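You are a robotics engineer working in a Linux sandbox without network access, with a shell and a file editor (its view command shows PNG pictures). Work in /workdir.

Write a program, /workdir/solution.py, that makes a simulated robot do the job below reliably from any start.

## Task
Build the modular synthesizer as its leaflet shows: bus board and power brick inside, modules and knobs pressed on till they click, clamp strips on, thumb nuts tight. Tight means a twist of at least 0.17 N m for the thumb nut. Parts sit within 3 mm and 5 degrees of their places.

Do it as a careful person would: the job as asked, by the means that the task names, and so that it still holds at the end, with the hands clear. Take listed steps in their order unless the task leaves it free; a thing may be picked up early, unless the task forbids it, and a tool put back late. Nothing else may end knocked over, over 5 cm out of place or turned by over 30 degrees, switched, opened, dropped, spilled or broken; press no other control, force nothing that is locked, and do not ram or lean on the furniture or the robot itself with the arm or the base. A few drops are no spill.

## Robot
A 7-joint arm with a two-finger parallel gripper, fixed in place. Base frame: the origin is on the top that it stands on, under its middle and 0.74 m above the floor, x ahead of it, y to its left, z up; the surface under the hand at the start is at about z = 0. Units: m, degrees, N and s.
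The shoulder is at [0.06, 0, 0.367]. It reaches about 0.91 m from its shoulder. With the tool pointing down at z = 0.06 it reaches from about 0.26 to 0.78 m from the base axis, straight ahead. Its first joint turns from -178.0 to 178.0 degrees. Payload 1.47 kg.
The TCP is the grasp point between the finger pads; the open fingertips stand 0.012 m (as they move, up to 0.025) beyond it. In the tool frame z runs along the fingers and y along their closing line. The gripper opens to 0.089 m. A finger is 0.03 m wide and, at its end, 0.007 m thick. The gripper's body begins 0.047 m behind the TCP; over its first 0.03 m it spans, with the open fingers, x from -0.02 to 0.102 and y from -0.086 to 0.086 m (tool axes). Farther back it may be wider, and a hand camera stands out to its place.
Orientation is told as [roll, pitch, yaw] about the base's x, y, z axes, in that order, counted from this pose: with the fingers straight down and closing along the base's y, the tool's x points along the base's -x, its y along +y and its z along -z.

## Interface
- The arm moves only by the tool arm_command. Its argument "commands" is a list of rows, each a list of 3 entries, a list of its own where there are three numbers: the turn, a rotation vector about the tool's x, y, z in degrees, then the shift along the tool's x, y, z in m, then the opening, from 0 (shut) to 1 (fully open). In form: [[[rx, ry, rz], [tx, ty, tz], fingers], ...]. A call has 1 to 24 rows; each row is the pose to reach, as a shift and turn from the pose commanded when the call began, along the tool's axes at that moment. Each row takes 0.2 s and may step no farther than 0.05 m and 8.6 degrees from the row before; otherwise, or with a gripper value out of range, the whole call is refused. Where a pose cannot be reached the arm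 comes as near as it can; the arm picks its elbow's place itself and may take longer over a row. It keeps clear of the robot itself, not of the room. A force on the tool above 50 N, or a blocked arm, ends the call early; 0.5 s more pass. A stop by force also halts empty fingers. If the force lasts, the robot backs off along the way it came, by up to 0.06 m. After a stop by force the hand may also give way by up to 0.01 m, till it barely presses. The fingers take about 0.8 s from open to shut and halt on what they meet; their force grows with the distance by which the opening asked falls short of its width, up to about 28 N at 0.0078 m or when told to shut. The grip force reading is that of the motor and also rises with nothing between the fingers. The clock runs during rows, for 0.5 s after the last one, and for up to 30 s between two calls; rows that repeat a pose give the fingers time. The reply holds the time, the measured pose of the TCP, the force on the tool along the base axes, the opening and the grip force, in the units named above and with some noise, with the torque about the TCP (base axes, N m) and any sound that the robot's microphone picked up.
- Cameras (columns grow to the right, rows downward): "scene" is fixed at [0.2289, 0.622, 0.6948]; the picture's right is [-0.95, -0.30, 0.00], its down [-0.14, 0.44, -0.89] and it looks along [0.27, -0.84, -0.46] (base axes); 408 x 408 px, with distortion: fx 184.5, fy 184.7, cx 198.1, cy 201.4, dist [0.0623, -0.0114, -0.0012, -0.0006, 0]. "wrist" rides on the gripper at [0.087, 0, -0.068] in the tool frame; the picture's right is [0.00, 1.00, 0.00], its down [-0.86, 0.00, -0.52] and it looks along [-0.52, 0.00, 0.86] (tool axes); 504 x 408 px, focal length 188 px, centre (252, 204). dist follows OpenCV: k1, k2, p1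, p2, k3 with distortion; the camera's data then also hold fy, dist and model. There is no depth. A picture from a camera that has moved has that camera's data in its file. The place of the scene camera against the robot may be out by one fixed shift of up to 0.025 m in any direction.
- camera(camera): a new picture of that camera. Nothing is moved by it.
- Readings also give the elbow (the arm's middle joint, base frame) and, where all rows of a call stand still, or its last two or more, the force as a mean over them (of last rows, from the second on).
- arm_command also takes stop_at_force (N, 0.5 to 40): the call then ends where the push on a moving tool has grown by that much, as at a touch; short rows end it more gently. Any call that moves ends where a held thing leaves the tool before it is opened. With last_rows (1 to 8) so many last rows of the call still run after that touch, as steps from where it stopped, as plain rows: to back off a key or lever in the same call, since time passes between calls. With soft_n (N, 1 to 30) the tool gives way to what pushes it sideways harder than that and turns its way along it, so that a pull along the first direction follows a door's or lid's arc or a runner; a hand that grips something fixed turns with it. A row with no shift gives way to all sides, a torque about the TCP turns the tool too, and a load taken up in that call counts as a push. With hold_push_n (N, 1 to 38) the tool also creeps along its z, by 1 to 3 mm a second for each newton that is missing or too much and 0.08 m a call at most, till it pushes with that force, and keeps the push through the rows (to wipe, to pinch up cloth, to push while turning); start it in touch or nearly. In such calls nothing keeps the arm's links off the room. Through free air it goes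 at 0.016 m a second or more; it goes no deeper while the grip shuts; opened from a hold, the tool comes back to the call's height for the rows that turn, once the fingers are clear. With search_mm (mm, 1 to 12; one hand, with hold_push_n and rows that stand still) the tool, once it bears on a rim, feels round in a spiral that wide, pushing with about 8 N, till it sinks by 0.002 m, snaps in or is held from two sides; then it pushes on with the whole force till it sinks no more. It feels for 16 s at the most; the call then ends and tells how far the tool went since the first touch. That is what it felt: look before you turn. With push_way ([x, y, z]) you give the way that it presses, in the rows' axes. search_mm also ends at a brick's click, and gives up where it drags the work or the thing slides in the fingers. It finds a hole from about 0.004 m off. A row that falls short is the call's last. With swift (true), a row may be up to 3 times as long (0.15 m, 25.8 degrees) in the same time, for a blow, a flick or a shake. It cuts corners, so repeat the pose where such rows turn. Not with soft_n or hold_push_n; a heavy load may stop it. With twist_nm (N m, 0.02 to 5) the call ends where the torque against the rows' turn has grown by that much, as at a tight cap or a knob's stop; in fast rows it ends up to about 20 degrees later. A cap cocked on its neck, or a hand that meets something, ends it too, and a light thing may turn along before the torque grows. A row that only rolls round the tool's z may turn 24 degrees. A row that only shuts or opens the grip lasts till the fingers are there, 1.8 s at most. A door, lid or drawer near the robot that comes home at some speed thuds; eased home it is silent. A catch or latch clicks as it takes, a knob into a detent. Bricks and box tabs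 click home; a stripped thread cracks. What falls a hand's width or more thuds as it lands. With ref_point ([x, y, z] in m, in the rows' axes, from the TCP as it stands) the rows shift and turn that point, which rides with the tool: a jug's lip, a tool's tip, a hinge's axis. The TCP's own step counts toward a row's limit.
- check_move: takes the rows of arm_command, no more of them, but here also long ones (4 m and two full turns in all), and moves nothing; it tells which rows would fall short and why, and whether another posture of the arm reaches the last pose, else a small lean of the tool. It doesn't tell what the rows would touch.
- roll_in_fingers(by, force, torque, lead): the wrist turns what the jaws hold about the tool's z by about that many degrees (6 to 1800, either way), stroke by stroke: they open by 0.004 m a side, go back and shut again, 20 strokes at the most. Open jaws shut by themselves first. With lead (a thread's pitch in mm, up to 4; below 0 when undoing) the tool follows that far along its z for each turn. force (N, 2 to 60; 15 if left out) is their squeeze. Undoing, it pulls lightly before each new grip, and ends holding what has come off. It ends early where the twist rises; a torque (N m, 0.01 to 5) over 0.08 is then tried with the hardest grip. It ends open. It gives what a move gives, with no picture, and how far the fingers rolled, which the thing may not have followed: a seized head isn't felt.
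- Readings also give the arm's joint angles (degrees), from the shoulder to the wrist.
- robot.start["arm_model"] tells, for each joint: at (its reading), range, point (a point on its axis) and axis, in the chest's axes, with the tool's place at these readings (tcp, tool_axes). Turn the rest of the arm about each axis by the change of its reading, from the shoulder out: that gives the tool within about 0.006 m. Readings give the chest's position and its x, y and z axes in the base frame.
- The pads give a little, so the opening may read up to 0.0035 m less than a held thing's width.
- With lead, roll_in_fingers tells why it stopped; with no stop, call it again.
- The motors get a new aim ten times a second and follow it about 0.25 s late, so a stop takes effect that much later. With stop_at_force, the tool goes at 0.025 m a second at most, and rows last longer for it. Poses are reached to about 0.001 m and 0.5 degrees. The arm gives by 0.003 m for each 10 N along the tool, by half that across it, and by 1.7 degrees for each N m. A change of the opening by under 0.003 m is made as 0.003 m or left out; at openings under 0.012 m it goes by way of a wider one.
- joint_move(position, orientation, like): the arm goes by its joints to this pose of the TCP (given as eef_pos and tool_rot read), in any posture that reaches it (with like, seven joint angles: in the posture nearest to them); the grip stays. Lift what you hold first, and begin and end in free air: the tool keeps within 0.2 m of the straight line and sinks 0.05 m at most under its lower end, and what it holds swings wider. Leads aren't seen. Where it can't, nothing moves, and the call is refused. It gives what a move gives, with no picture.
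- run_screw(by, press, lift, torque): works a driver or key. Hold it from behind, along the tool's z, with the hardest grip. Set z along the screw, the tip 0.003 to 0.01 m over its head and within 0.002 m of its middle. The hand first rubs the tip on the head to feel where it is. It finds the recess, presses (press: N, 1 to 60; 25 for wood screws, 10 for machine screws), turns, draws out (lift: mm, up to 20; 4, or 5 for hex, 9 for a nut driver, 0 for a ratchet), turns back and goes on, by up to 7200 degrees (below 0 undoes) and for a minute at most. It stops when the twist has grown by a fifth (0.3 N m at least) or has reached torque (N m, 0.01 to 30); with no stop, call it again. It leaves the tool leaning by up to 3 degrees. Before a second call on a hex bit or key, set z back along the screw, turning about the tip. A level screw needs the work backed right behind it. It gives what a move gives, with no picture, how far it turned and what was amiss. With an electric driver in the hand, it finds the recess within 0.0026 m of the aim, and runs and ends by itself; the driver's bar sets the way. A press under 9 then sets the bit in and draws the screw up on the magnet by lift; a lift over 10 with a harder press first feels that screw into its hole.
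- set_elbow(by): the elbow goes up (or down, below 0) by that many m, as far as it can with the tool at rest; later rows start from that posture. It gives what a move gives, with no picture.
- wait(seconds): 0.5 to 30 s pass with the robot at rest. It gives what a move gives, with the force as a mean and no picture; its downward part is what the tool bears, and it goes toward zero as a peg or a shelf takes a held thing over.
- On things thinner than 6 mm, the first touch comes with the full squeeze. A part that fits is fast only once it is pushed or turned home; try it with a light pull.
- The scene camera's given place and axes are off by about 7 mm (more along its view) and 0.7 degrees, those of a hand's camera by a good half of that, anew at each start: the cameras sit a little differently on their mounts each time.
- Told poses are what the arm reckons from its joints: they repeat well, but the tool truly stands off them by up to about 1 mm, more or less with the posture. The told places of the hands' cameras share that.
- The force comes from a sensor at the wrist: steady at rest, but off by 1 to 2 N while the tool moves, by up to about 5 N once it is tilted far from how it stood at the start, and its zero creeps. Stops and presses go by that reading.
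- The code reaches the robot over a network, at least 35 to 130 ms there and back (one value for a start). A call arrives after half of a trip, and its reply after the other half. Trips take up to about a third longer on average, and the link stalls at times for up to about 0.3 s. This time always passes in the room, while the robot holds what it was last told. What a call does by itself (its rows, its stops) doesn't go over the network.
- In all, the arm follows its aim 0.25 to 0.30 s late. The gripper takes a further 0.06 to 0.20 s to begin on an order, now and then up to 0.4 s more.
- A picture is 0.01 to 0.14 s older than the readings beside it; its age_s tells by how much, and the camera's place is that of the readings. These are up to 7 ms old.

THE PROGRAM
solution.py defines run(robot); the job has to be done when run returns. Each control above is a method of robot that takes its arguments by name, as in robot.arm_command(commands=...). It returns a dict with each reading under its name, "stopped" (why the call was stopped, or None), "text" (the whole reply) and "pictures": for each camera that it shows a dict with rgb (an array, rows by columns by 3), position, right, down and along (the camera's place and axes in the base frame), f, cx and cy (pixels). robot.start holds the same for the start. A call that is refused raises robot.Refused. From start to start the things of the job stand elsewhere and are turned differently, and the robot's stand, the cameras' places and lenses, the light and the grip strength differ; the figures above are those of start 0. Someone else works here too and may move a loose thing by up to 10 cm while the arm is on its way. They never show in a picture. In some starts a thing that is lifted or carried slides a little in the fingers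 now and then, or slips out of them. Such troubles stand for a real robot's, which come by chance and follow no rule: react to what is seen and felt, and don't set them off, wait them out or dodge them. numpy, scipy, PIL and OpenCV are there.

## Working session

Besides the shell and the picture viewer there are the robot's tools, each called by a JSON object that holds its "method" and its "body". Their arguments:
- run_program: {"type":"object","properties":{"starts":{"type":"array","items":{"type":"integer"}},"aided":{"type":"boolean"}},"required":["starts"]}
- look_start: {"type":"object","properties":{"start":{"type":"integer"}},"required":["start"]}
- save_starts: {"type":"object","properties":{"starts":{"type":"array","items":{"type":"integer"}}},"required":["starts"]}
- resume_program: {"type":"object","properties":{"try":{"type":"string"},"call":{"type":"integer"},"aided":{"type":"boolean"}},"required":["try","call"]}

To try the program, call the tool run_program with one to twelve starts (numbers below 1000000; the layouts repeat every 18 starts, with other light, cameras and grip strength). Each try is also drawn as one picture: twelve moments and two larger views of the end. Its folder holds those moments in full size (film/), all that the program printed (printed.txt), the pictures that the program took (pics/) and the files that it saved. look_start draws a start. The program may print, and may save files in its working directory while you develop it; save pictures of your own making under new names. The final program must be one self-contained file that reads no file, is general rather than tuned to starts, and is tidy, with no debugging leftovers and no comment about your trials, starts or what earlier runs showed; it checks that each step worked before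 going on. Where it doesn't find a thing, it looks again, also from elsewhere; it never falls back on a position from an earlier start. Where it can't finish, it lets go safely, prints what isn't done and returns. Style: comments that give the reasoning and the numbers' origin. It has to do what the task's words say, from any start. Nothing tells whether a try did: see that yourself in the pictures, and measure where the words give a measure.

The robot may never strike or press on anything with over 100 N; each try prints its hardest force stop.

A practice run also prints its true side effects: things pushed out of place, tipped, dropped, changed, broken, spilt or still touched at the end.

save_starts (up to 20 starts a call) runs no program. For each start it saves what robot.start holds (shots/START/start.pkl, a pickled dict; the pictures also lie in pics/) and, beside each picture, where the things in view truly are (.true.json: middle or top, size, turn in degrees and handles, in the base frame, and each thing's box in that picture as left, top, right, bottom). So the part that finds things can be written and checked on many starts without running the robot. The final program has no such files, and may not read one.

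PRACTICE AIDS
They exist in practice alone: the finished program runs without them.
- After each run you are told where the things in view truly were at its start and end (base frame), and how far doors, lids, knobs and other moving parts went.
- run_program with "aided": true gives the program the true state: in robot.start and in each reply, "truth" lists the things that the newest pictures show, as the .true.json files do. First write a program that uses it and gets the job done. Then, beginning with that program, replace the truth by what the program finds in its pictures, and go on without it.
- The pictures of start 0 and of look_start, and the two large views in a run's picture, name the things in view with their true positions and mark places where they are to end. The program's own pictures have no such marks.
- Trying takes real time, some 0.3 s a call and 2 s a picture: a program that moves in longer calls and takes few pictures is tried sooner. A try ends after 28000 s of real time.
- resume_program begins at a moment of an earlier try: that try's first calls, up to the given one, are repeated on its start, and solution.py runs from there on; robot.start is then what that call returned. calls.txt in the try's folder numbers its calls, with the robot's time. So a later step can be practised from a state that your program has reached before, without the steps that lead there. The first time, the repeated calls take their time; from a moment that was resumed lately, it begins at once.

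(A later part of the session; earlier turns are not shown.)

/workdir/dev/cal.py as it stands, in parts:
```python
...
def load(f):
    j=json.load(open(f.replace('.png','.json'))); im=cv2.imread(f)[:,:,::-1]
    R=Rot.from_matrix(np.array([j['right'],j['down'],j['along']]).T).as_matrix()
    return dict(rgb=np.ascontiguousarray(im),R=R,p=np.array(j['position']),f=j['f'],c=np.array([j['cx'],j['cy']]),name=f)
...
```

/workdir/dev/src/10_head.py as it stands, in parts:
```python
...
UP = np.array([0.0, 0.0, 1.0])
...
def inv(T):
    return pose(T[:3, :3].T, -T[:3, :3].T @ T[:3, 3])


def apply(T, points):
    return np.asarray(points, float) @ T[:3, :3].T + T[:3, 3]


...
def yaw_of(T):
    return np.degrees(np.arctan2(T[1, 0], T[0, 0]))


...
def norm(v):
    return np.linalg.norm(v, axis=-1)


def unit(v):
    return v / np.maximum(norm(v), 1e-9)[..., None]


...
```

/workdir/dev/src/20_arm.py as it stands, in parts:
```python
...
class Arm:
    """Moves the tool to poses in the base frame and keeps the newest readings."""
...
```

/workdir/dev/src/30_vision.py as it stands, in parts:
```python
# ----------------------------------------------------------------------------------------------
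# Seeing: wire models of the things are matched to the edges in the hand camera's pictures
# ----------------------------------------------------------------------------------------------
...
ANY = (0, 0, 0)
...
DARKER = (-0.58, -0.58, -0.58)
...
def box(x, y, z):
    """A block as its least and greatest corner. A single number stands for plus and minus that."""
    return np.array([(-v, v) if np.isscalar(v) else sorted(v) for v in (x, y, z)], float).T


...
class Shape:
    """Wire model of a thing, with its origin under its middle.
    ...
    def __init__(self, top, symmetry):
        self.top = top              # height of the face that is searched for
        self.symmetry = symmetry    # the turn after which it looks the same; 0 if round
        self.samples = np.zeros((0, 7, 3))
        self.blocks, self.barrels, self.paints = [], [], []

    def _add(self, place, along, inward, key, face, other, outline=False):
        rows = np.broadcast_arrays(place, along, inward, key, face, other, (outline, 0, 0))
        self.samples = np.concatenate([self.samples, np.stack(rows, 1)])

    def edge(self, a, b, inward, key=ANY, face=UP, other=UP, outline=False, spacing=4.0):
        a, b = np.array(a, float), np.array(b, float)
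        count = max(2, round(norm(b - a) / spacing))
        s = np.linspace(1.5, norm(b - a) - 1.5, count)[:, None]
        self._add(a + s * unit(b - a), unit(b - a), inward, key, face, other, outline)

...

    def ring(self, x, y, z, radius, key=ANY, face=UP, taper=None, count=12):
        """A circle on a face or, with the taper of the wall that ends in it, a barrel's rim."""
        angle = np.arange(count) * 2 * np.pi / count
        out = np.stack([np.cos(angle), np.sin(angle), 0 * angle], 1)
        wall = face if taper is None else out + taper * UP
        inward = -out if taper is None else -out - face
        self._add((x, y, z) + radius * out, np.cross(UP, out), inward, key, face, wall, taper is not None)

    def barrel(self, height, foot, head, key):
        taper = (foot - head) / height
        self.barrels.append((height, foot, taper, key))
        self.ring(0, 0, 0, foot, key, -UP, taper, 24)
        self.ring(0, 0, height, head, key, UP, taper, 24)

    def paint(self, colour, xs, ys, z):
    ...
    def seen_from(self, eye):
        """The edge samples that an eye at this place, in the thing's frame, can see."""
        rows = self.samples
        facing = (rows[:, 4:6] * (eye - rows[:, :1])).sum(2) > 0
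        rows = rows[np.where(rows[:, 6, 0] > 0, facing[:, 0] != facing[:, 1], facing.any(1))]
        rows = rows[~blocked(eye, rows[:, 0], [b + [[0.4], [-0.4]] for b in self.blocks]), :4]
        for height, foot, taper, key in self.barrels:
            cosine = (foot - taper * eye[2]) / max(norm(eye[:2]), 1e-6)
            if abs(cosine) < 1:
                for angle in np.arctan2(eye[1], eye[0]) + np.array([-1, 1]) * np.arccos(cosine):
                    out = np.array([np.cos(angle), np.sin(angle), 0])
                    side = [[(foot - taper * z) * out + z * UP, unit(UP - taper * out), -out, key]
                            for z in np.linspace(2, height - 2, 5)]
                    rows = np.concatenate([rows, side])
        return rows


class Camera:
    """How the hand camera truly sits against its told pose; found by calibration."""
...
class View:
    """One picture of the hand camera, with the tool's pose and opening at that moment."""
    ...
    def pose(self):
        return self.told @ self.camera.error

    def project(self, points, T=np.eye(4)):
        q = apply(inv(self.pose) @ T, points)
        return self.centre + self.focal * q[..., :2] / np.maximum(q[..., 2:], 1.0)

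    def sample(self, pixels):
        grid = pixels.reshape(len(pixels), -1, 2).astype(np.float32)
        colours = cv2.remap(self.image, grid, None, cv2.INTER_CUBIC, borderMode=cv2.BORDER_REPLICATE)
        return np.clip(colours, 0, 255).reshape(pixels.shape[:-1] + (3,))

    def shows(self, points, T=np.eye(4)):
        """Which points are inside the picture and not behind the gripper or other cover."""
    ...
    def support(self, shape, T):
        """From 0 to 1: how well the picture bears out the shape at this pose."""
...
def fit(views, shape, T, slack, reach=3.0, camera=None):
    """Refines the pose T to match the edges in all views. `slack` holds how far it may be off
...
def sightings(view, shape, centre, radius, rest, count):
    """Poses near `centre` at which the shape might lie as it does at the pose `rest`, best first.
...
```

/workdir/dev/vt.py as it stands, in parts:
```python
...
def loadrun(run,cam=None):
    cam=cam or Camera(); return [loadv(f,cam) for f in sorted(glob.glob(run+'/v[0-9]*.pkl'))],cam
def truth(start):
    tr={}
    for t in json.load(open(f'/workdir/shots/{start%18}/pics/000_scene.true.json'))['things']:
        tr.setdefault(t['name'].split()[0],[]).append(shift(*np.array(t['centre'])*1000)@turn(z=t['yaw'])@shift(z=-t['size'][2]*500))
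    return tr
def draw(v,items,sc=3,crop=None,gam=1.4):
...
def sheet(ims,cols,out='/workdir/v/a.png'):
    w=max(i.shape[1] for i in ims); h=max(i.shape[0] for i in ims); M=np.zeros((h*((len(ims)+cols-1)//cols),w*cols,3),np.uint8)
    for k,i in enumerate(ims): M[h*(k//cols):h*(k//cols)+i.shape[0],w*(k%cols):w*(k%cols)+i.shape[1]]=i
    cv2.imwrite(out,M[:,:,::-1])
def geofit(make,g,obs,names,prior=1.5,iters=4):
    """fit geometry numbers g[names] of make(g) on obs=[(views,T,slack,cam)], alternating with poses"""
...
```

View /workdir/v/a.png

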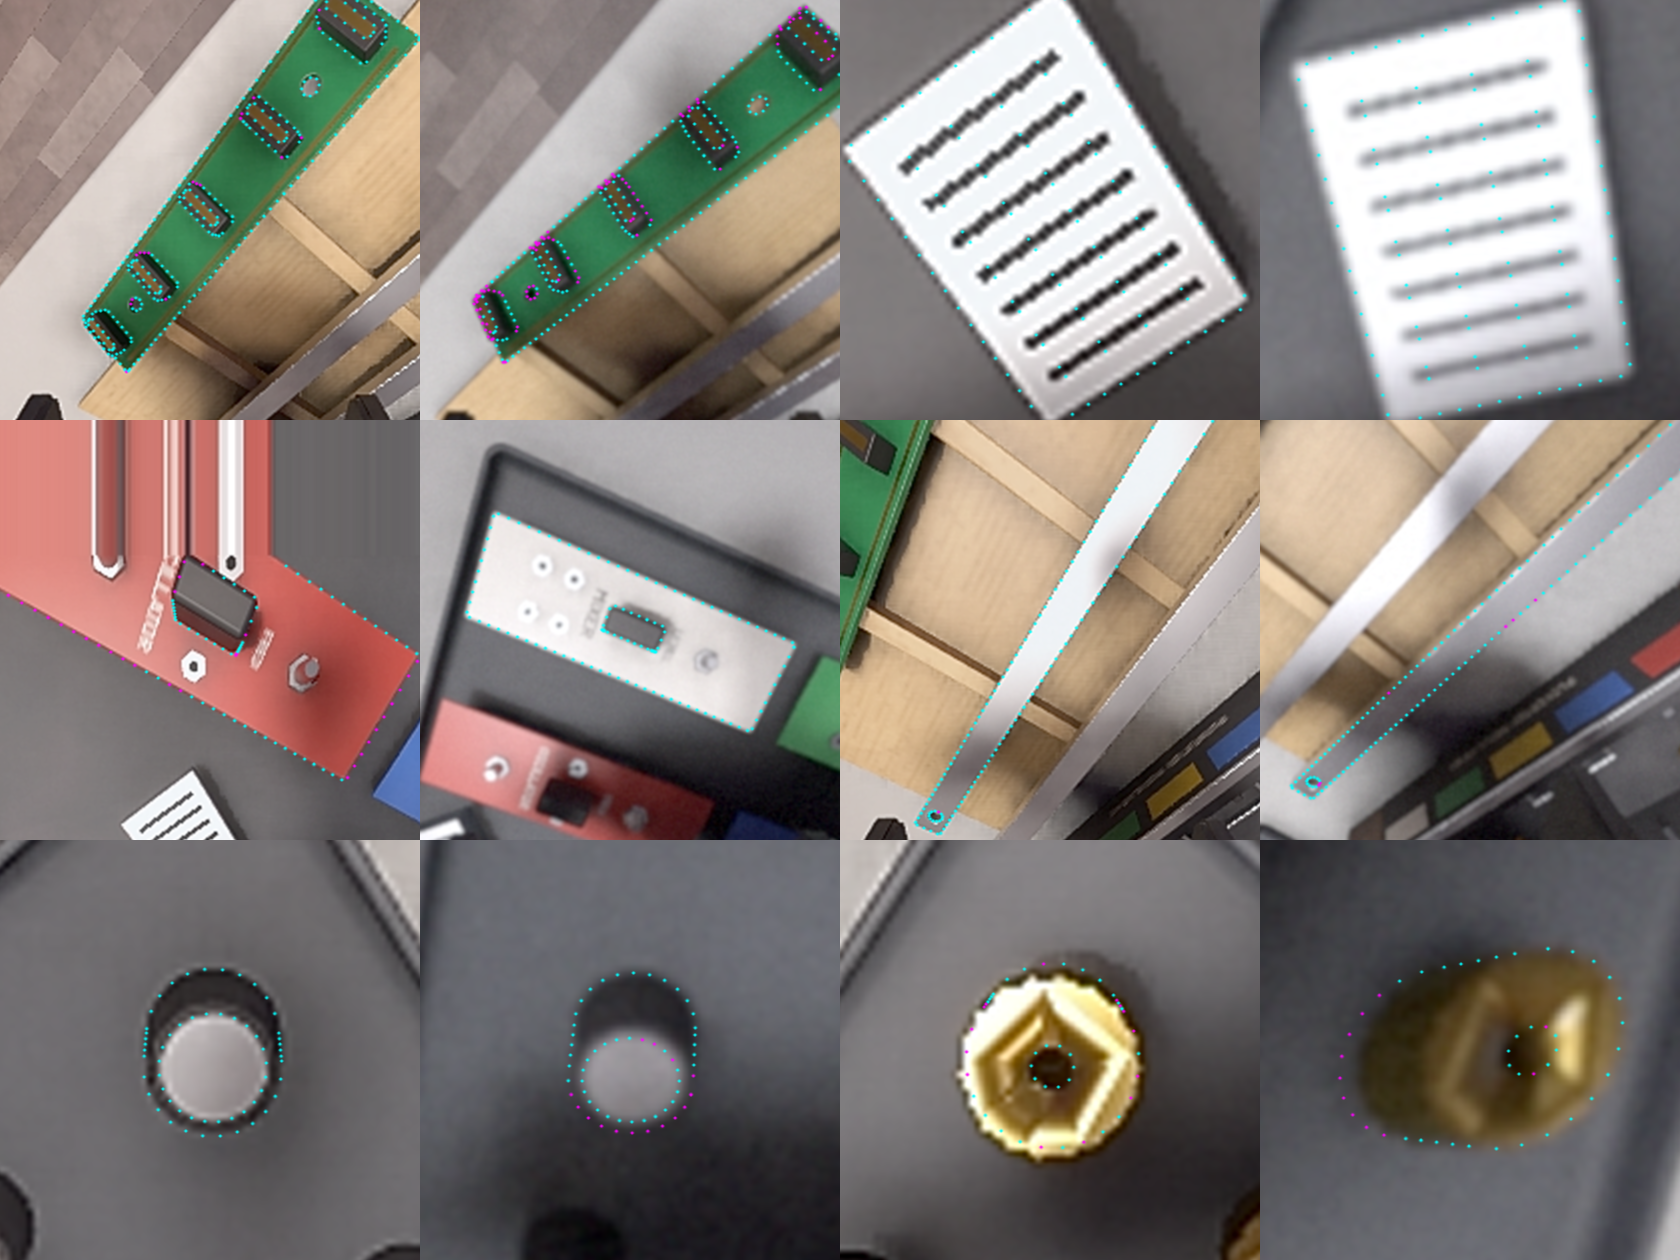

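```bash
cd /workdir; cat > /tmp/t5.py <<'E'
exec(open('/workdir/dev/vt.py').read())
cal=pickle.load(open('dev/cal007.pkl','rb')); ims=[]
S=Shape(14,0); S.ring(0,0,14,12,count=30); S.ring(0,0,0,12,count=16)
for s in (0,2,8):
    cam=Camera(); cam.error=cal[s][0]; V,_=loadrun(f'runs/007_start{s}',cam); tr=truth(s); L=[]
    for v in V:
        for T in tr['thumb']:
            d=v.pose[:3,3]-T[:3,3]
            if v.shows(apply(T,[[0,0,10],[14,0,10],[-14,0,10]])).all() and norm(d)<330: L.append((d[2]/norm(d)+norm(d)/900,v,T))
    L.sort(key=lambda a:a[0])
    for _,v,T in L[:4]: ims.append(draw(v,[(S,T)],8,(400,400),1.8))
sheet(ims,4)
E
time python3 /tmp/t5.py
```

```text
real	0m1.420s
user	0m1.557s
sys	0m0.245s
```

View /workdir/v/a.png

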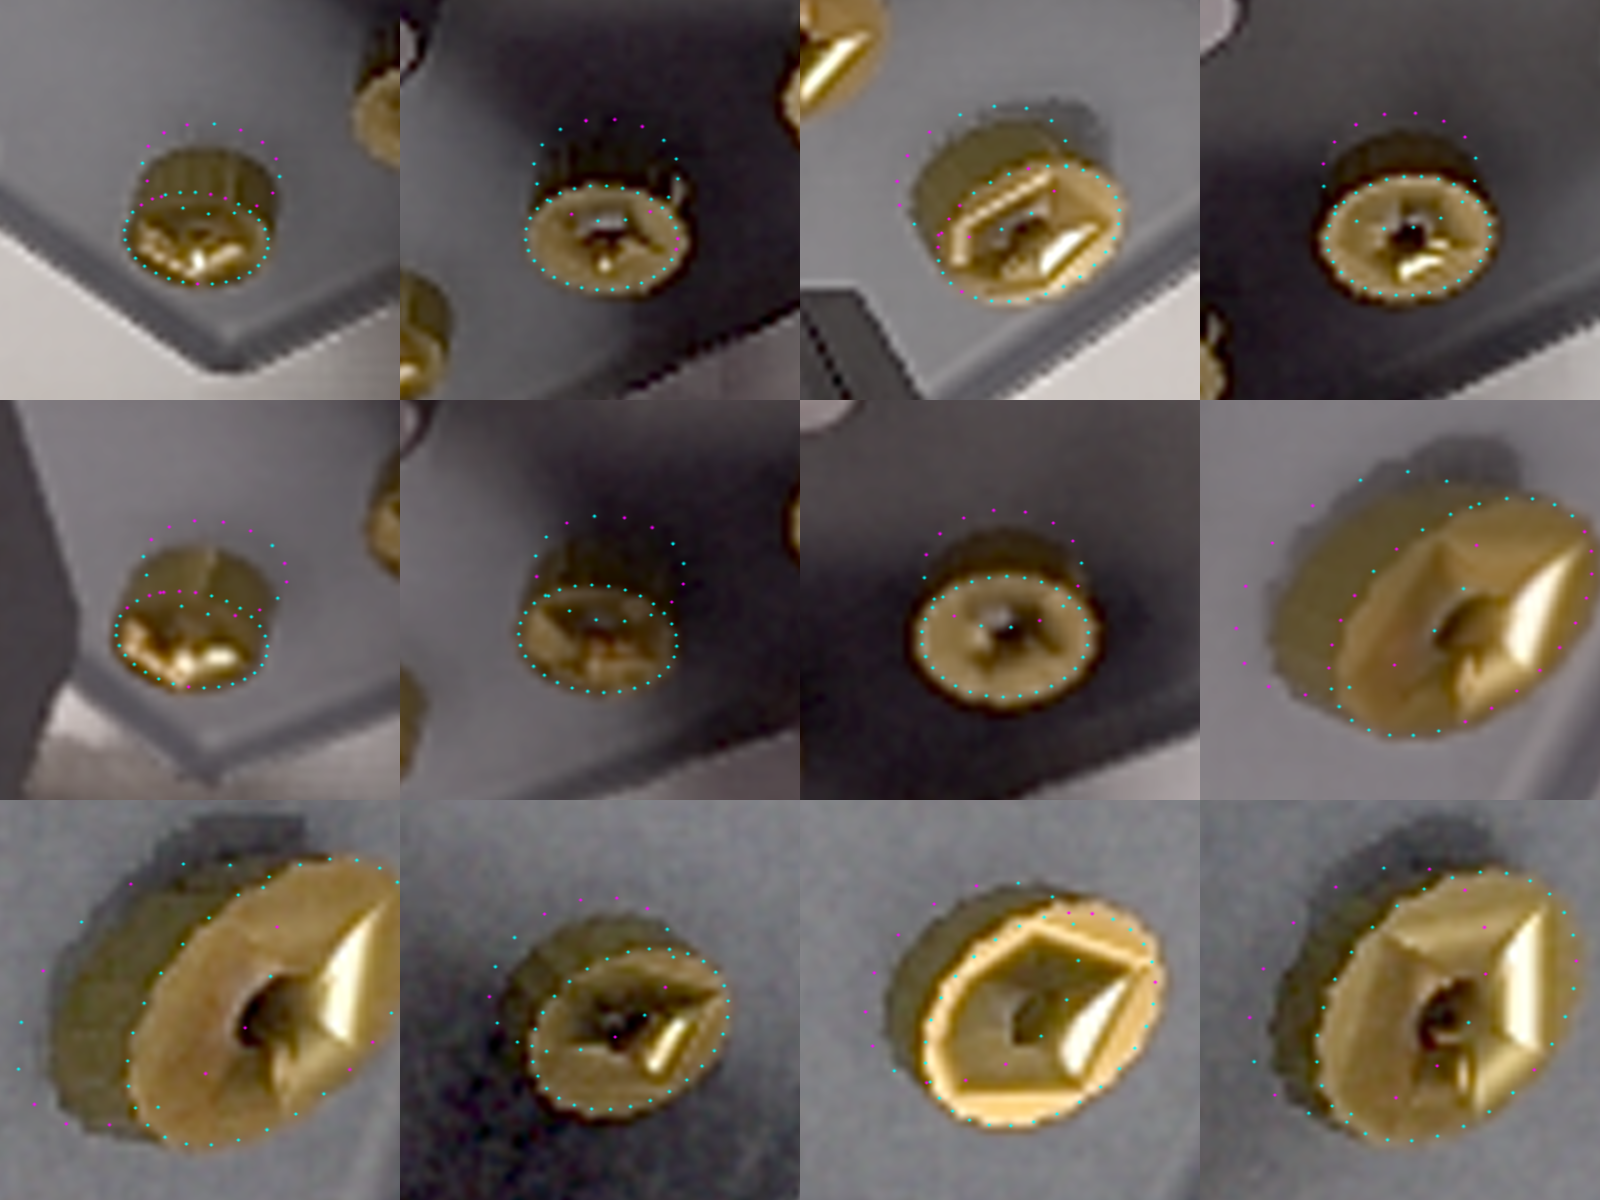

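```bash
cd /workdir; python3 - <<'E'
import re
p='dev/src/30_vision.py'; s=open(p).read()
s=s.replace('''    def barrel(self, height, foot, head, key):
        taper = (foot - head) / height
        self.barrels.append((height, foot, taper, key))
        self.ring(0, 0, 0, foot, key, -UP, taper, 24)
        self.ring(0, 0, height, head, key, UP, taper, 24)
''','''    def barrel(self, radius, low, high, key):
        """An upright cylinder that shows only by its outline."""
        self.barrels.append((radius, low, high, key))
        self.solids.append(box(radius, radius, (low, high)))
        self.ring(0, 0, low, radius, key, -UP, True, 24)
        self.ring(0, 0, high, radius, key, UP, True, 24)
''')
s=s.replace('''    def ring(self, x, y, z, radius, key=ANY, face=UP, taper=None, count=12):
        """A circle on a face or, with the taper of the wall that ends in it, a barrel's rim."""
        angle = np.arange(count) * 2 * np.pi / count
        out = np.stack([np.cos(angle), np.sin(angle), 0 * angle], 1)
        wall = face if taper is None else out + taper * UP
        inward = -out if taper is None else -out - face
        self._add((x, y, z) + radius * out, np.cross(UP, out), inward, key, face, wall, taper is not None)
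''','''    def ring(self, x, y, z, radius, key=ANY, face=UP, rim=False, count=12):
        """A circle on a face, or a barrel's rim."""
        angle = np.arange(count) * 2 * np.pi / count
        out = np.stack([np.cos(angle), np.sin(angle), 0 * angle], 1)
        self._add((x, y, z) + radius * out, np.cross(UP, out), -out - rim * face, key, face, out if rim else face, rim)
''')
s=s.replace('''        for height, foot, taper, key in self.barrels:
            cosine = (foot - taper * eye[2]) / max(norm(eye[:2]), 1e-6)
            if abs(cosine) < 1:
                for angle in np.arctan2(eye[1], eye[0]) + np.array([-1, 1]) * np.arccos(cosine):
                    out = np.array([np.cos(angle), np.sin(angle), 0])
                    side = [[(foot - taper * z) * out + z * UP, unit(UP - taper * out), -out, key]
                            for z in np.linspace(2, height - 2, 5)]
                    rows = np.concatenate([rows, side])
''','''        for radius, low, high, key in self.barrels:
            if norm(eye[:2]) > 0.3 * abs(eye[2]) + radius:      # else its sides are a mere pixel or two long
                for angle in np.arctan2(eye[1], eye[0]) + np.array([-1, 1]) * np.arccos(radius / norm(eye[:2])):
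                    out = np.array([np.cos(angle), np.sin(angle), 0])
                    side = [[radius * out + z * UP, UP, -out, key] for z in np.arange(low + 2, high - 1, 3)]
                    rows = np.concatenate([rows, side])
''')
s=s.replace("self.blocks, self.barrels, self.paints = [], [], []","self.blocks, self.solids, self.barrels, self.paints = [], [], [], []")
open(p,'w').write(s)
E
cat > /tmp/t6.py <<'E'
exec(open('/workdir/dev/vt.py').read())
for s in range(0,18,3):
    d=pickle.load(open(f'shots/{s}/start.pkl','rb')); a=Arm(type('R',(),dict(start=d))); v=View(d['pictures']['wrist'],Camera(),a.tool,a.width); m=inv(a.tool)@v.pose
    print(s,a.tool[:3,3],m[:3,3],m[:3,2],v.focal,v.image.shape)
print(np.degrees(a.kin.limits).T)
cal=pickle.load(open('dev/cal007.pkl','rb')); ims=[]
def tray(g):
    S=Shape(12,180); x,y,z=g['x'],g['y'],g['z']
    for s in (-1,1):
        S.edge((s*x,-y+12,z),(s*x,y-12,z),(-s,0,0),DARKER,spacing=6); S.edge((-x+12,s*y,z),(x-12,s*y,z),(0,-s,0),DARKER,spacing=6)
    return S
for name,g,vi,c in (('small',dict(x=102,y=91,z=12),15,(290,-30,0)),('big',dict(x=130,y=155,z=12),14,(-290,-60,0))):
    obs=[]; S=tray(g)
    for s in (0,2,8,14):
        cam=Camera(); cam.error=cal[s][0]; V,_=loadrun(f'runs/007_start{s}',cam); C=cal[s][1]; t=time.time()
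        H=sightings(V[vi],S,apply(C,c),120,np.eye(4),2); t=time.time()-t
        T=fit([V[vi]],S,H[0],(10,10,.05,.05,.05,5),6); vs=[v for v in V if norm(v.pose[:3,3]-T[:3,3])<330]
        T=fit(vs,S,T,(10,10,.05,.05,.05,5),5)
        print(round(t,1),(inv(C)@T)[:3,3],yaw_of(inv(C)@T),len(vs),V[vi].support(S,T)); obs.append((vs,T,(10,10,.05,.05,.05,5),None))
    g=geofit(tray,g,obs,list(g),prior=5,iters=6); print(g); S=tray(g)
    for o in obs[::2]:
        v=[v for v in o[0] if v.tag in('small','tray')][0]; ims.append(draw(v,[(S,o[1])],2,(620,620)))
    if name=='small': print([apply(inv(obs[0][1]),T[:3,3]) for T in truth(0)['thumb']+truth(0)['encoder']])
cam=Camera(); cam.error=cal[0][0]; V,_=loadrun('runs/007_start0',cam); V2,_=loadrun('runs/007_start2',cam)
for v in (V[8],V2[-1]):
    u=np.stack(np.meshgrid(np.arange(504),np.arange(408)),2).reshape(-1,2); P=np.c_[(u-v.centre)/v.focal,np.ones(len(u))]*400
    m=v.shows(P,v.pose).reshape(408,504); im=(255*(v.image/255)**0.6).astype(np.uint8); im[(cv2.Laplacian(m.astype(np.float32),-1)>0)]=(0,255,0); ims.append(cv2.resize(im,None,fx=1.22,fy=1.22)); print(v.width)
sheet(ims,3)
E
python3 /tmp/t6.py
```

```text
0 [ 450.  -284.1  265.6] [ 86.78   0.35 -67.45] [-0.52  0.    0.85] 187.6 (408, 504, 3)
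3 [ 447.8 -117.   288.7] [ 86.5    0.55 -67.1 ] [-0.52  0.    0.86] 187.6 (408, 504, 3)
6 [ 287.6 -394.6  284.9] [ 86.82   0.01 -67.35] [-0.52 -0.    0.86] 187.6 (408, 504, 3)
9 [ 286.8 -329.2  297.9] [ 85.9    0.32 -67.3 ] [-0.52 -0.    0.86] 187.6 (408, 504, 3)
12 [  45.2 -470.4  348.2] [ 86.5  -0.5 -67.3] [-0.52 -0.    0.86] 187.6 (408, 504, 3)
15 [444.8 127.9 304.8] [ 86.48   0.48 -67.35] [-0.52  0.    0.86] 187.6 (408, 504, 3)
[[-175. -116. -175.   -3. -175.  -95. -175.]
 [ 175.  118.  175.  181.  175.  178.  175.]]
0.6 [298.91 -24.2    0.03] -89.91573989612041 4 0.53318763267722
0.6 [296.8  -29.42  -0.12] -89.44222116916123 4 0.5349214675856637
0.6 [293.65 -18.27  -0.  ] 84.23673993104386 4 0.5704519598796324
0.6 [299.27 -38.11   0.14] -90.05508262015839 4 0.4909942803199388
{'x': 101.75, 'y': 90.92, 'z': 11.85}
[array([-48.76, -90.4 ,   4.24]), array([-48.37, -40.9 ,   4.12]), array([-47.98,  10.01,   3.99]), array([-47.6 ,  59.5 ,   3.86]), array([ 61.55, -91.25,   4.75]), array([ 61.23, -41.04,   4.62])]
0.5 [-305.23  -53.55    0.06] 0.6170207969578163 7 0.5988812713488393
0.5 [-318.03  -42.17    0.16] -6.535563873746001 6 0.5824330611789367
0.5 [-263.77  -47.58   -0.07] -90.4155586352238 8 0.5762385621084669
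0.5 [-304.39  -54.72   -0.14] 0.19436976617907095 7 0.5755846019119131
{'x': 129.57, 'y': 154.6, 'z': 12.51}
88.8
88.8
```

View /workdir/v/a.png

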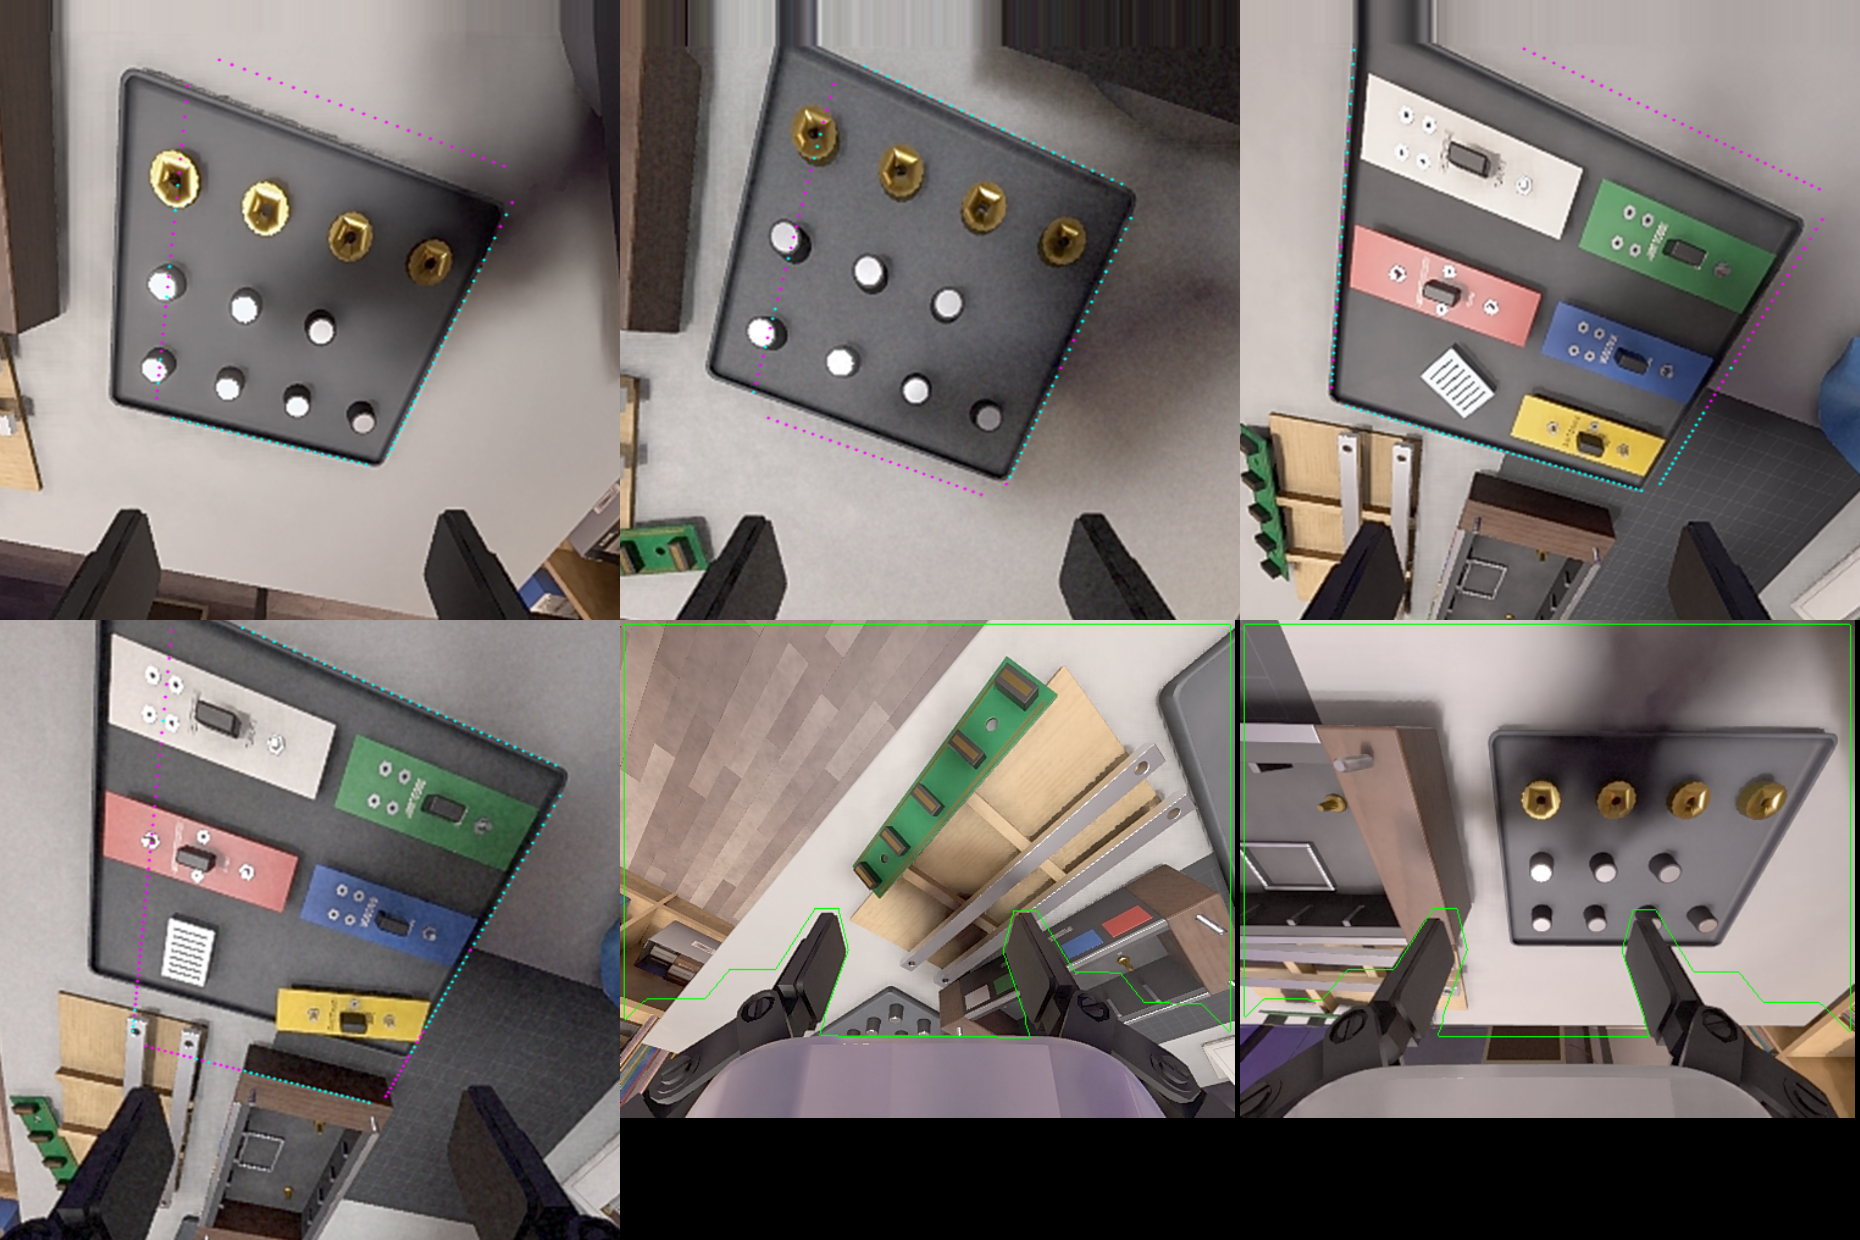

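```bash
cd /workdir; cat > /tmp/t7.py <<'E'
exec(open('/workdir/dev/vt.py').read())
cal=pickle.load(open('dev/cal007.pkl','rb')); ims=[]
def tray(g):
    S=Shape(12,180); x,y,z=g['x'],g['y'],g['z']
    for s in (-1,1):
        S.edge((s*x,-y+12,z),(s*x,y-12,z),(-s,0,0),DARKER,spacing=6); S.edge((-x+12,s*y,z),(x-12,s*y,z),(0,-s,0),DARKER,spacing=6)
    return S
for name,g,vi,c in (('small',dict(x=103,y=82,z=12),15,(290,-30,0)),('big',dict(x=115,y=150,z=12),14,(-290,-60,0))):
    obs=[]; S=tray(g)
    for s in (0,2,8,14):
        cam=Camera(); cam.error=cal[s][0]; V,_=loadrun(f'runs/007_start{s}',cam); C=cal[s][1]; t=time.time()
        H=sightings(V[vi],S,apply(C,c),120,np.eye(4),2); t=time.time()-t
        T=fit([V[vi]],S,H[0],(10,10,.05,.05,.05,5),6); vs=[v for v in V if norm(v.pose[:3,3]-T[:3,3])<330]
        T=fit(vs,S,T,(10,10,.05,.05,.05,5),5)
        print(round(t,1),(inv(C)@T)[:3,3],yaw_of(inv(C)@T),len(vs),V[vi].support(S,T)); obs.append((vs,T,(10,10,.05,.05,.05,5),None))
    g=geofit(tray,g,obs,list(g),prior=5,iters=12); print(g); S=tray(g); print([o[0][-1].support(S,o[1]) for o in obs])
    for o in obs[::2]:
        v=[v for v in o[0] if v.tag in('small','tray')][0]; ims.append(draw(v,[(S,o[1])],1.5,(460,460)))
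    if name=='small': print([apply(inv(obs[0][1]),T[:3,3]) for T in truth(0)['thumb']+truth(0)['encoder']])
sheet(ims,4)
E
python3 /tmp/t7.py
```

```text
0.9 [307.83 -23.12   0.06] -89.92305416788909 4 0.48330672217893134
0.9 [305.79 -30.33  -0.11] -89.43313745591392 4 0.4796002739485694
1.0 [302.51 -20.2    0.  ] 84.25746266700631 4 0.5103428171836759
0.9 [402.96 -18.94   0.22] -0.6197827612974288 3 0.3470434604594632
{'x': 103.13, 'y': 82.23, 'z': 11.81}
[np.float64(0.45417699765221026), np.float64(0.4166168382680547), np.float64(0.4676329343727925), np.float64(0.29276521389603893)]
[array([-47.42, -98.77,   4.32]), array([-47.03, -49.28,   4.06]), array([-46.62,   1.63,   3.8 ]), array([-46.22,  51.13,   3.55]), array([ 62.88, -99.65,   4.95]), array([ 62.58, -49.44,   4.69])]
0.6 [-239.46  -59.76   -0.11] -0.20632128507819228 7 0.4851035890299899
0.6 [-253.68  -55.19   -0.01] -6.689395946501704 8 0.7452535413493584
0.6 [-236.5   -69.61   -0.1 ] -0.42430913081081606 8 0.6300206806609471
0.6 [-236.02  -59.72   -0.12] -0.14759767093217707 8 0.4258771022028731
{'x': 114.56, 'y': 149.09, 'z': 12.9}
[np.float64(0.04381894091355869), np.float64(0.7148993511749867), np.float64(0.5604455769768343), np.float64(0.37194921382257745)]Traceback (most recent call last):
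  File "/tmp/t7.py", line 18, in <module>
    v=[v for v in o[0] if v.tag in('small','tray')][0]; ims.append(draw(v,[(S,o[1])],1.5,(460,460)))
      ~~~~~~~~~~~~~~~~~~~~~~~~~~~~~~~~~~~~~~~~~~~~~^^^
IndexError: list index out of range
```

View /workdir/v/a.png

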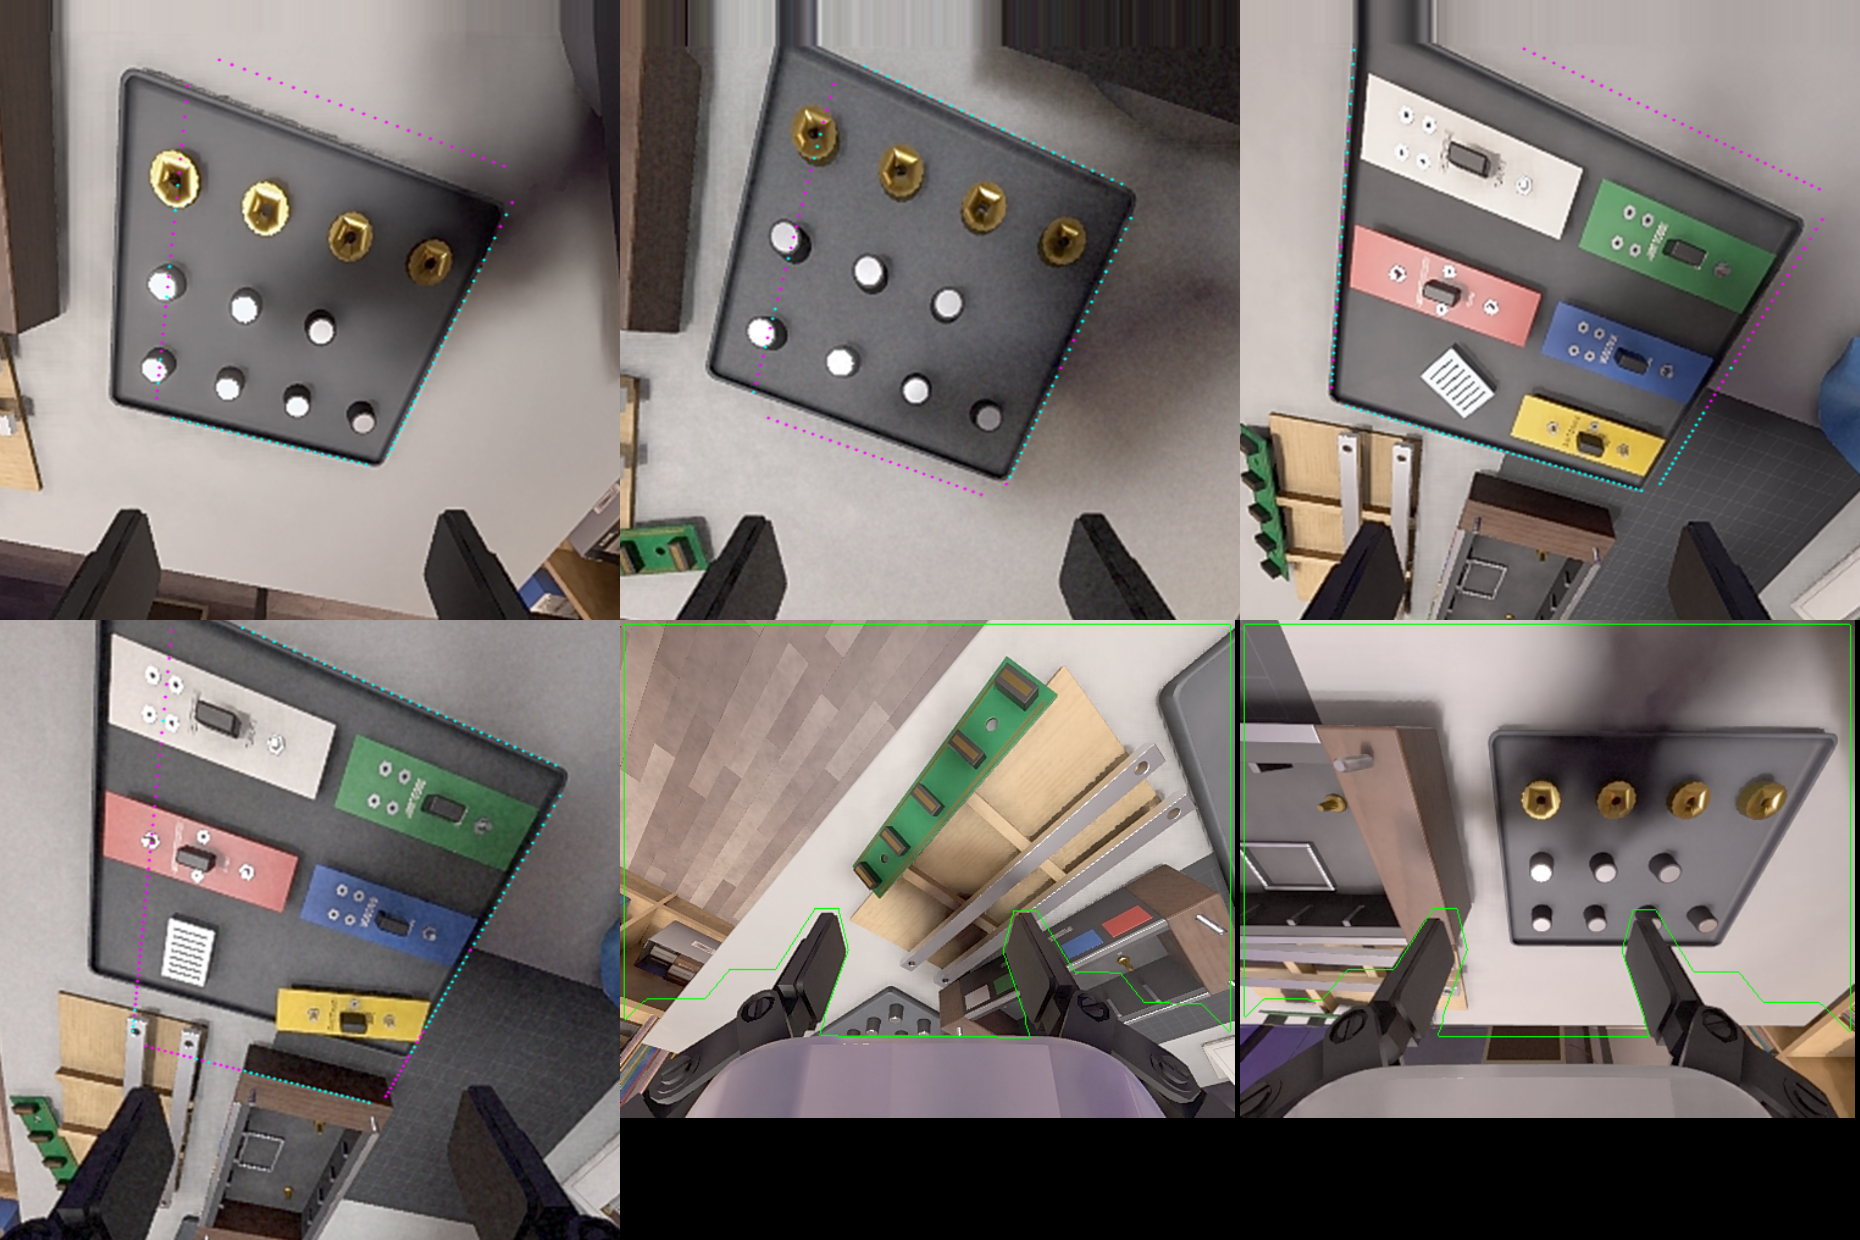

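```bash
cd /workdir; cat > /tmp/t8.py <<'E'
exec(open('/workdir/dev/vt.py').read())
cal=pickle.load(open('dev/cal007.pkl','rb'))
for s in (0,14):
  cam=Camera(); cam.error=cal[s][0]; V,_=loadrun(f'runs/007_start{s}',cam); C=cal[s][1]
  for vi,lines in ((15,[('x',-57,150,420),('y',234,-150,110)]),(14,[('x',-165,-460,-150),('y',-335,-250,130)])):
    for ax,c,a,b in lines:
        t=np.arange(a,b,0.5); P=np.stack([t,0*t+c,0*t+12],1) if ax=='x' else np.stack([0*t+c,t,0*t+12],1)
        g=V[vi].sample(V[vi].project(P,C)).mean(1); d=np.gradient(cv2.GaussianBlur(g[None],(0,0),1.5)[0])/g
        pk=[(float(t[i]),round(float(d[i]),2)) for i in range(1,len(t)-1) if abs(d[i])>0.035 and abs(d[i])>=abs(d[i-1]) and abs(d[i])>abs(d[i+1])]
        print(s,vi,ax,pk)
E
python3 /tmp/t8.py
```

```text
0 15 x [(176.0, -0.24), (178.5, -0.24), (180.0, 0.17), (383.5, -0.13), (386.5, 0.14), (389.0, 0.31)]
0 15 y [(-124.0, -0.91), (-122.0, 0.26), (-119.5, 0.26), (58.5, -0.09), (60.0, 0.18), (62.0, -0.07), (64.5, 0.19)]
0 14 x [(-422.5, 0.04), (-420.0, -0.16), (-417.0, -0.24), (-415.0, 0.11), (-397.5, -0.07), (-396.0, 1.04), (-380.5, -0.04), (-352.0, -0.38), (-321.0, -0.12), (-317.5, -0.13), (-316.0, 2.18), (-300.0, -0.04), (-298.0, 0.13), (-294.5, -0.17), (-293.5, 0.16), (-289.0, -0.14), (-272.5, -0.22), (-179.5, -0.26), (-177.5, 0.4), (-156.5, -0.62), (-155.5, 0.45)]
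0 14 y [(-209.5, -0.17), (-206.5, -1.84), (-204.5, 0.26), (-202.0, 0.21), (84.0, -0.14), (88.0, 0.13), (91.0, 0.36)]
14 15 x [(151.0, 0.08), (179.0, -0.17), (182.0, 0.12), (385.0, -0.11), (389.5, 0.2)]
14 15 y [(-123.5, -0.22), (-120.5, 0.14), (58.0, -0.08), (63.0, 0.15)]
14 14 x [(-414.5, 0.1), (-396.0, 0.24), (-351.5, -0.18), (-320.0, -0.08), (-316.5, 0.25), (-297.5, 0.04), (-272.0, -0.1), (-246.0, 0.15), (-199.0, -0.1), (-180.0, -0.13), (-176.5, 0.21), (-160.0, -0.06), (-156.0, 0.05)]
14 14 y [(-206.5, -0.28), (-204.0, 0.17), (68.5, -0.04), (85.0, -0.08), (89.5, 0.17)]
```

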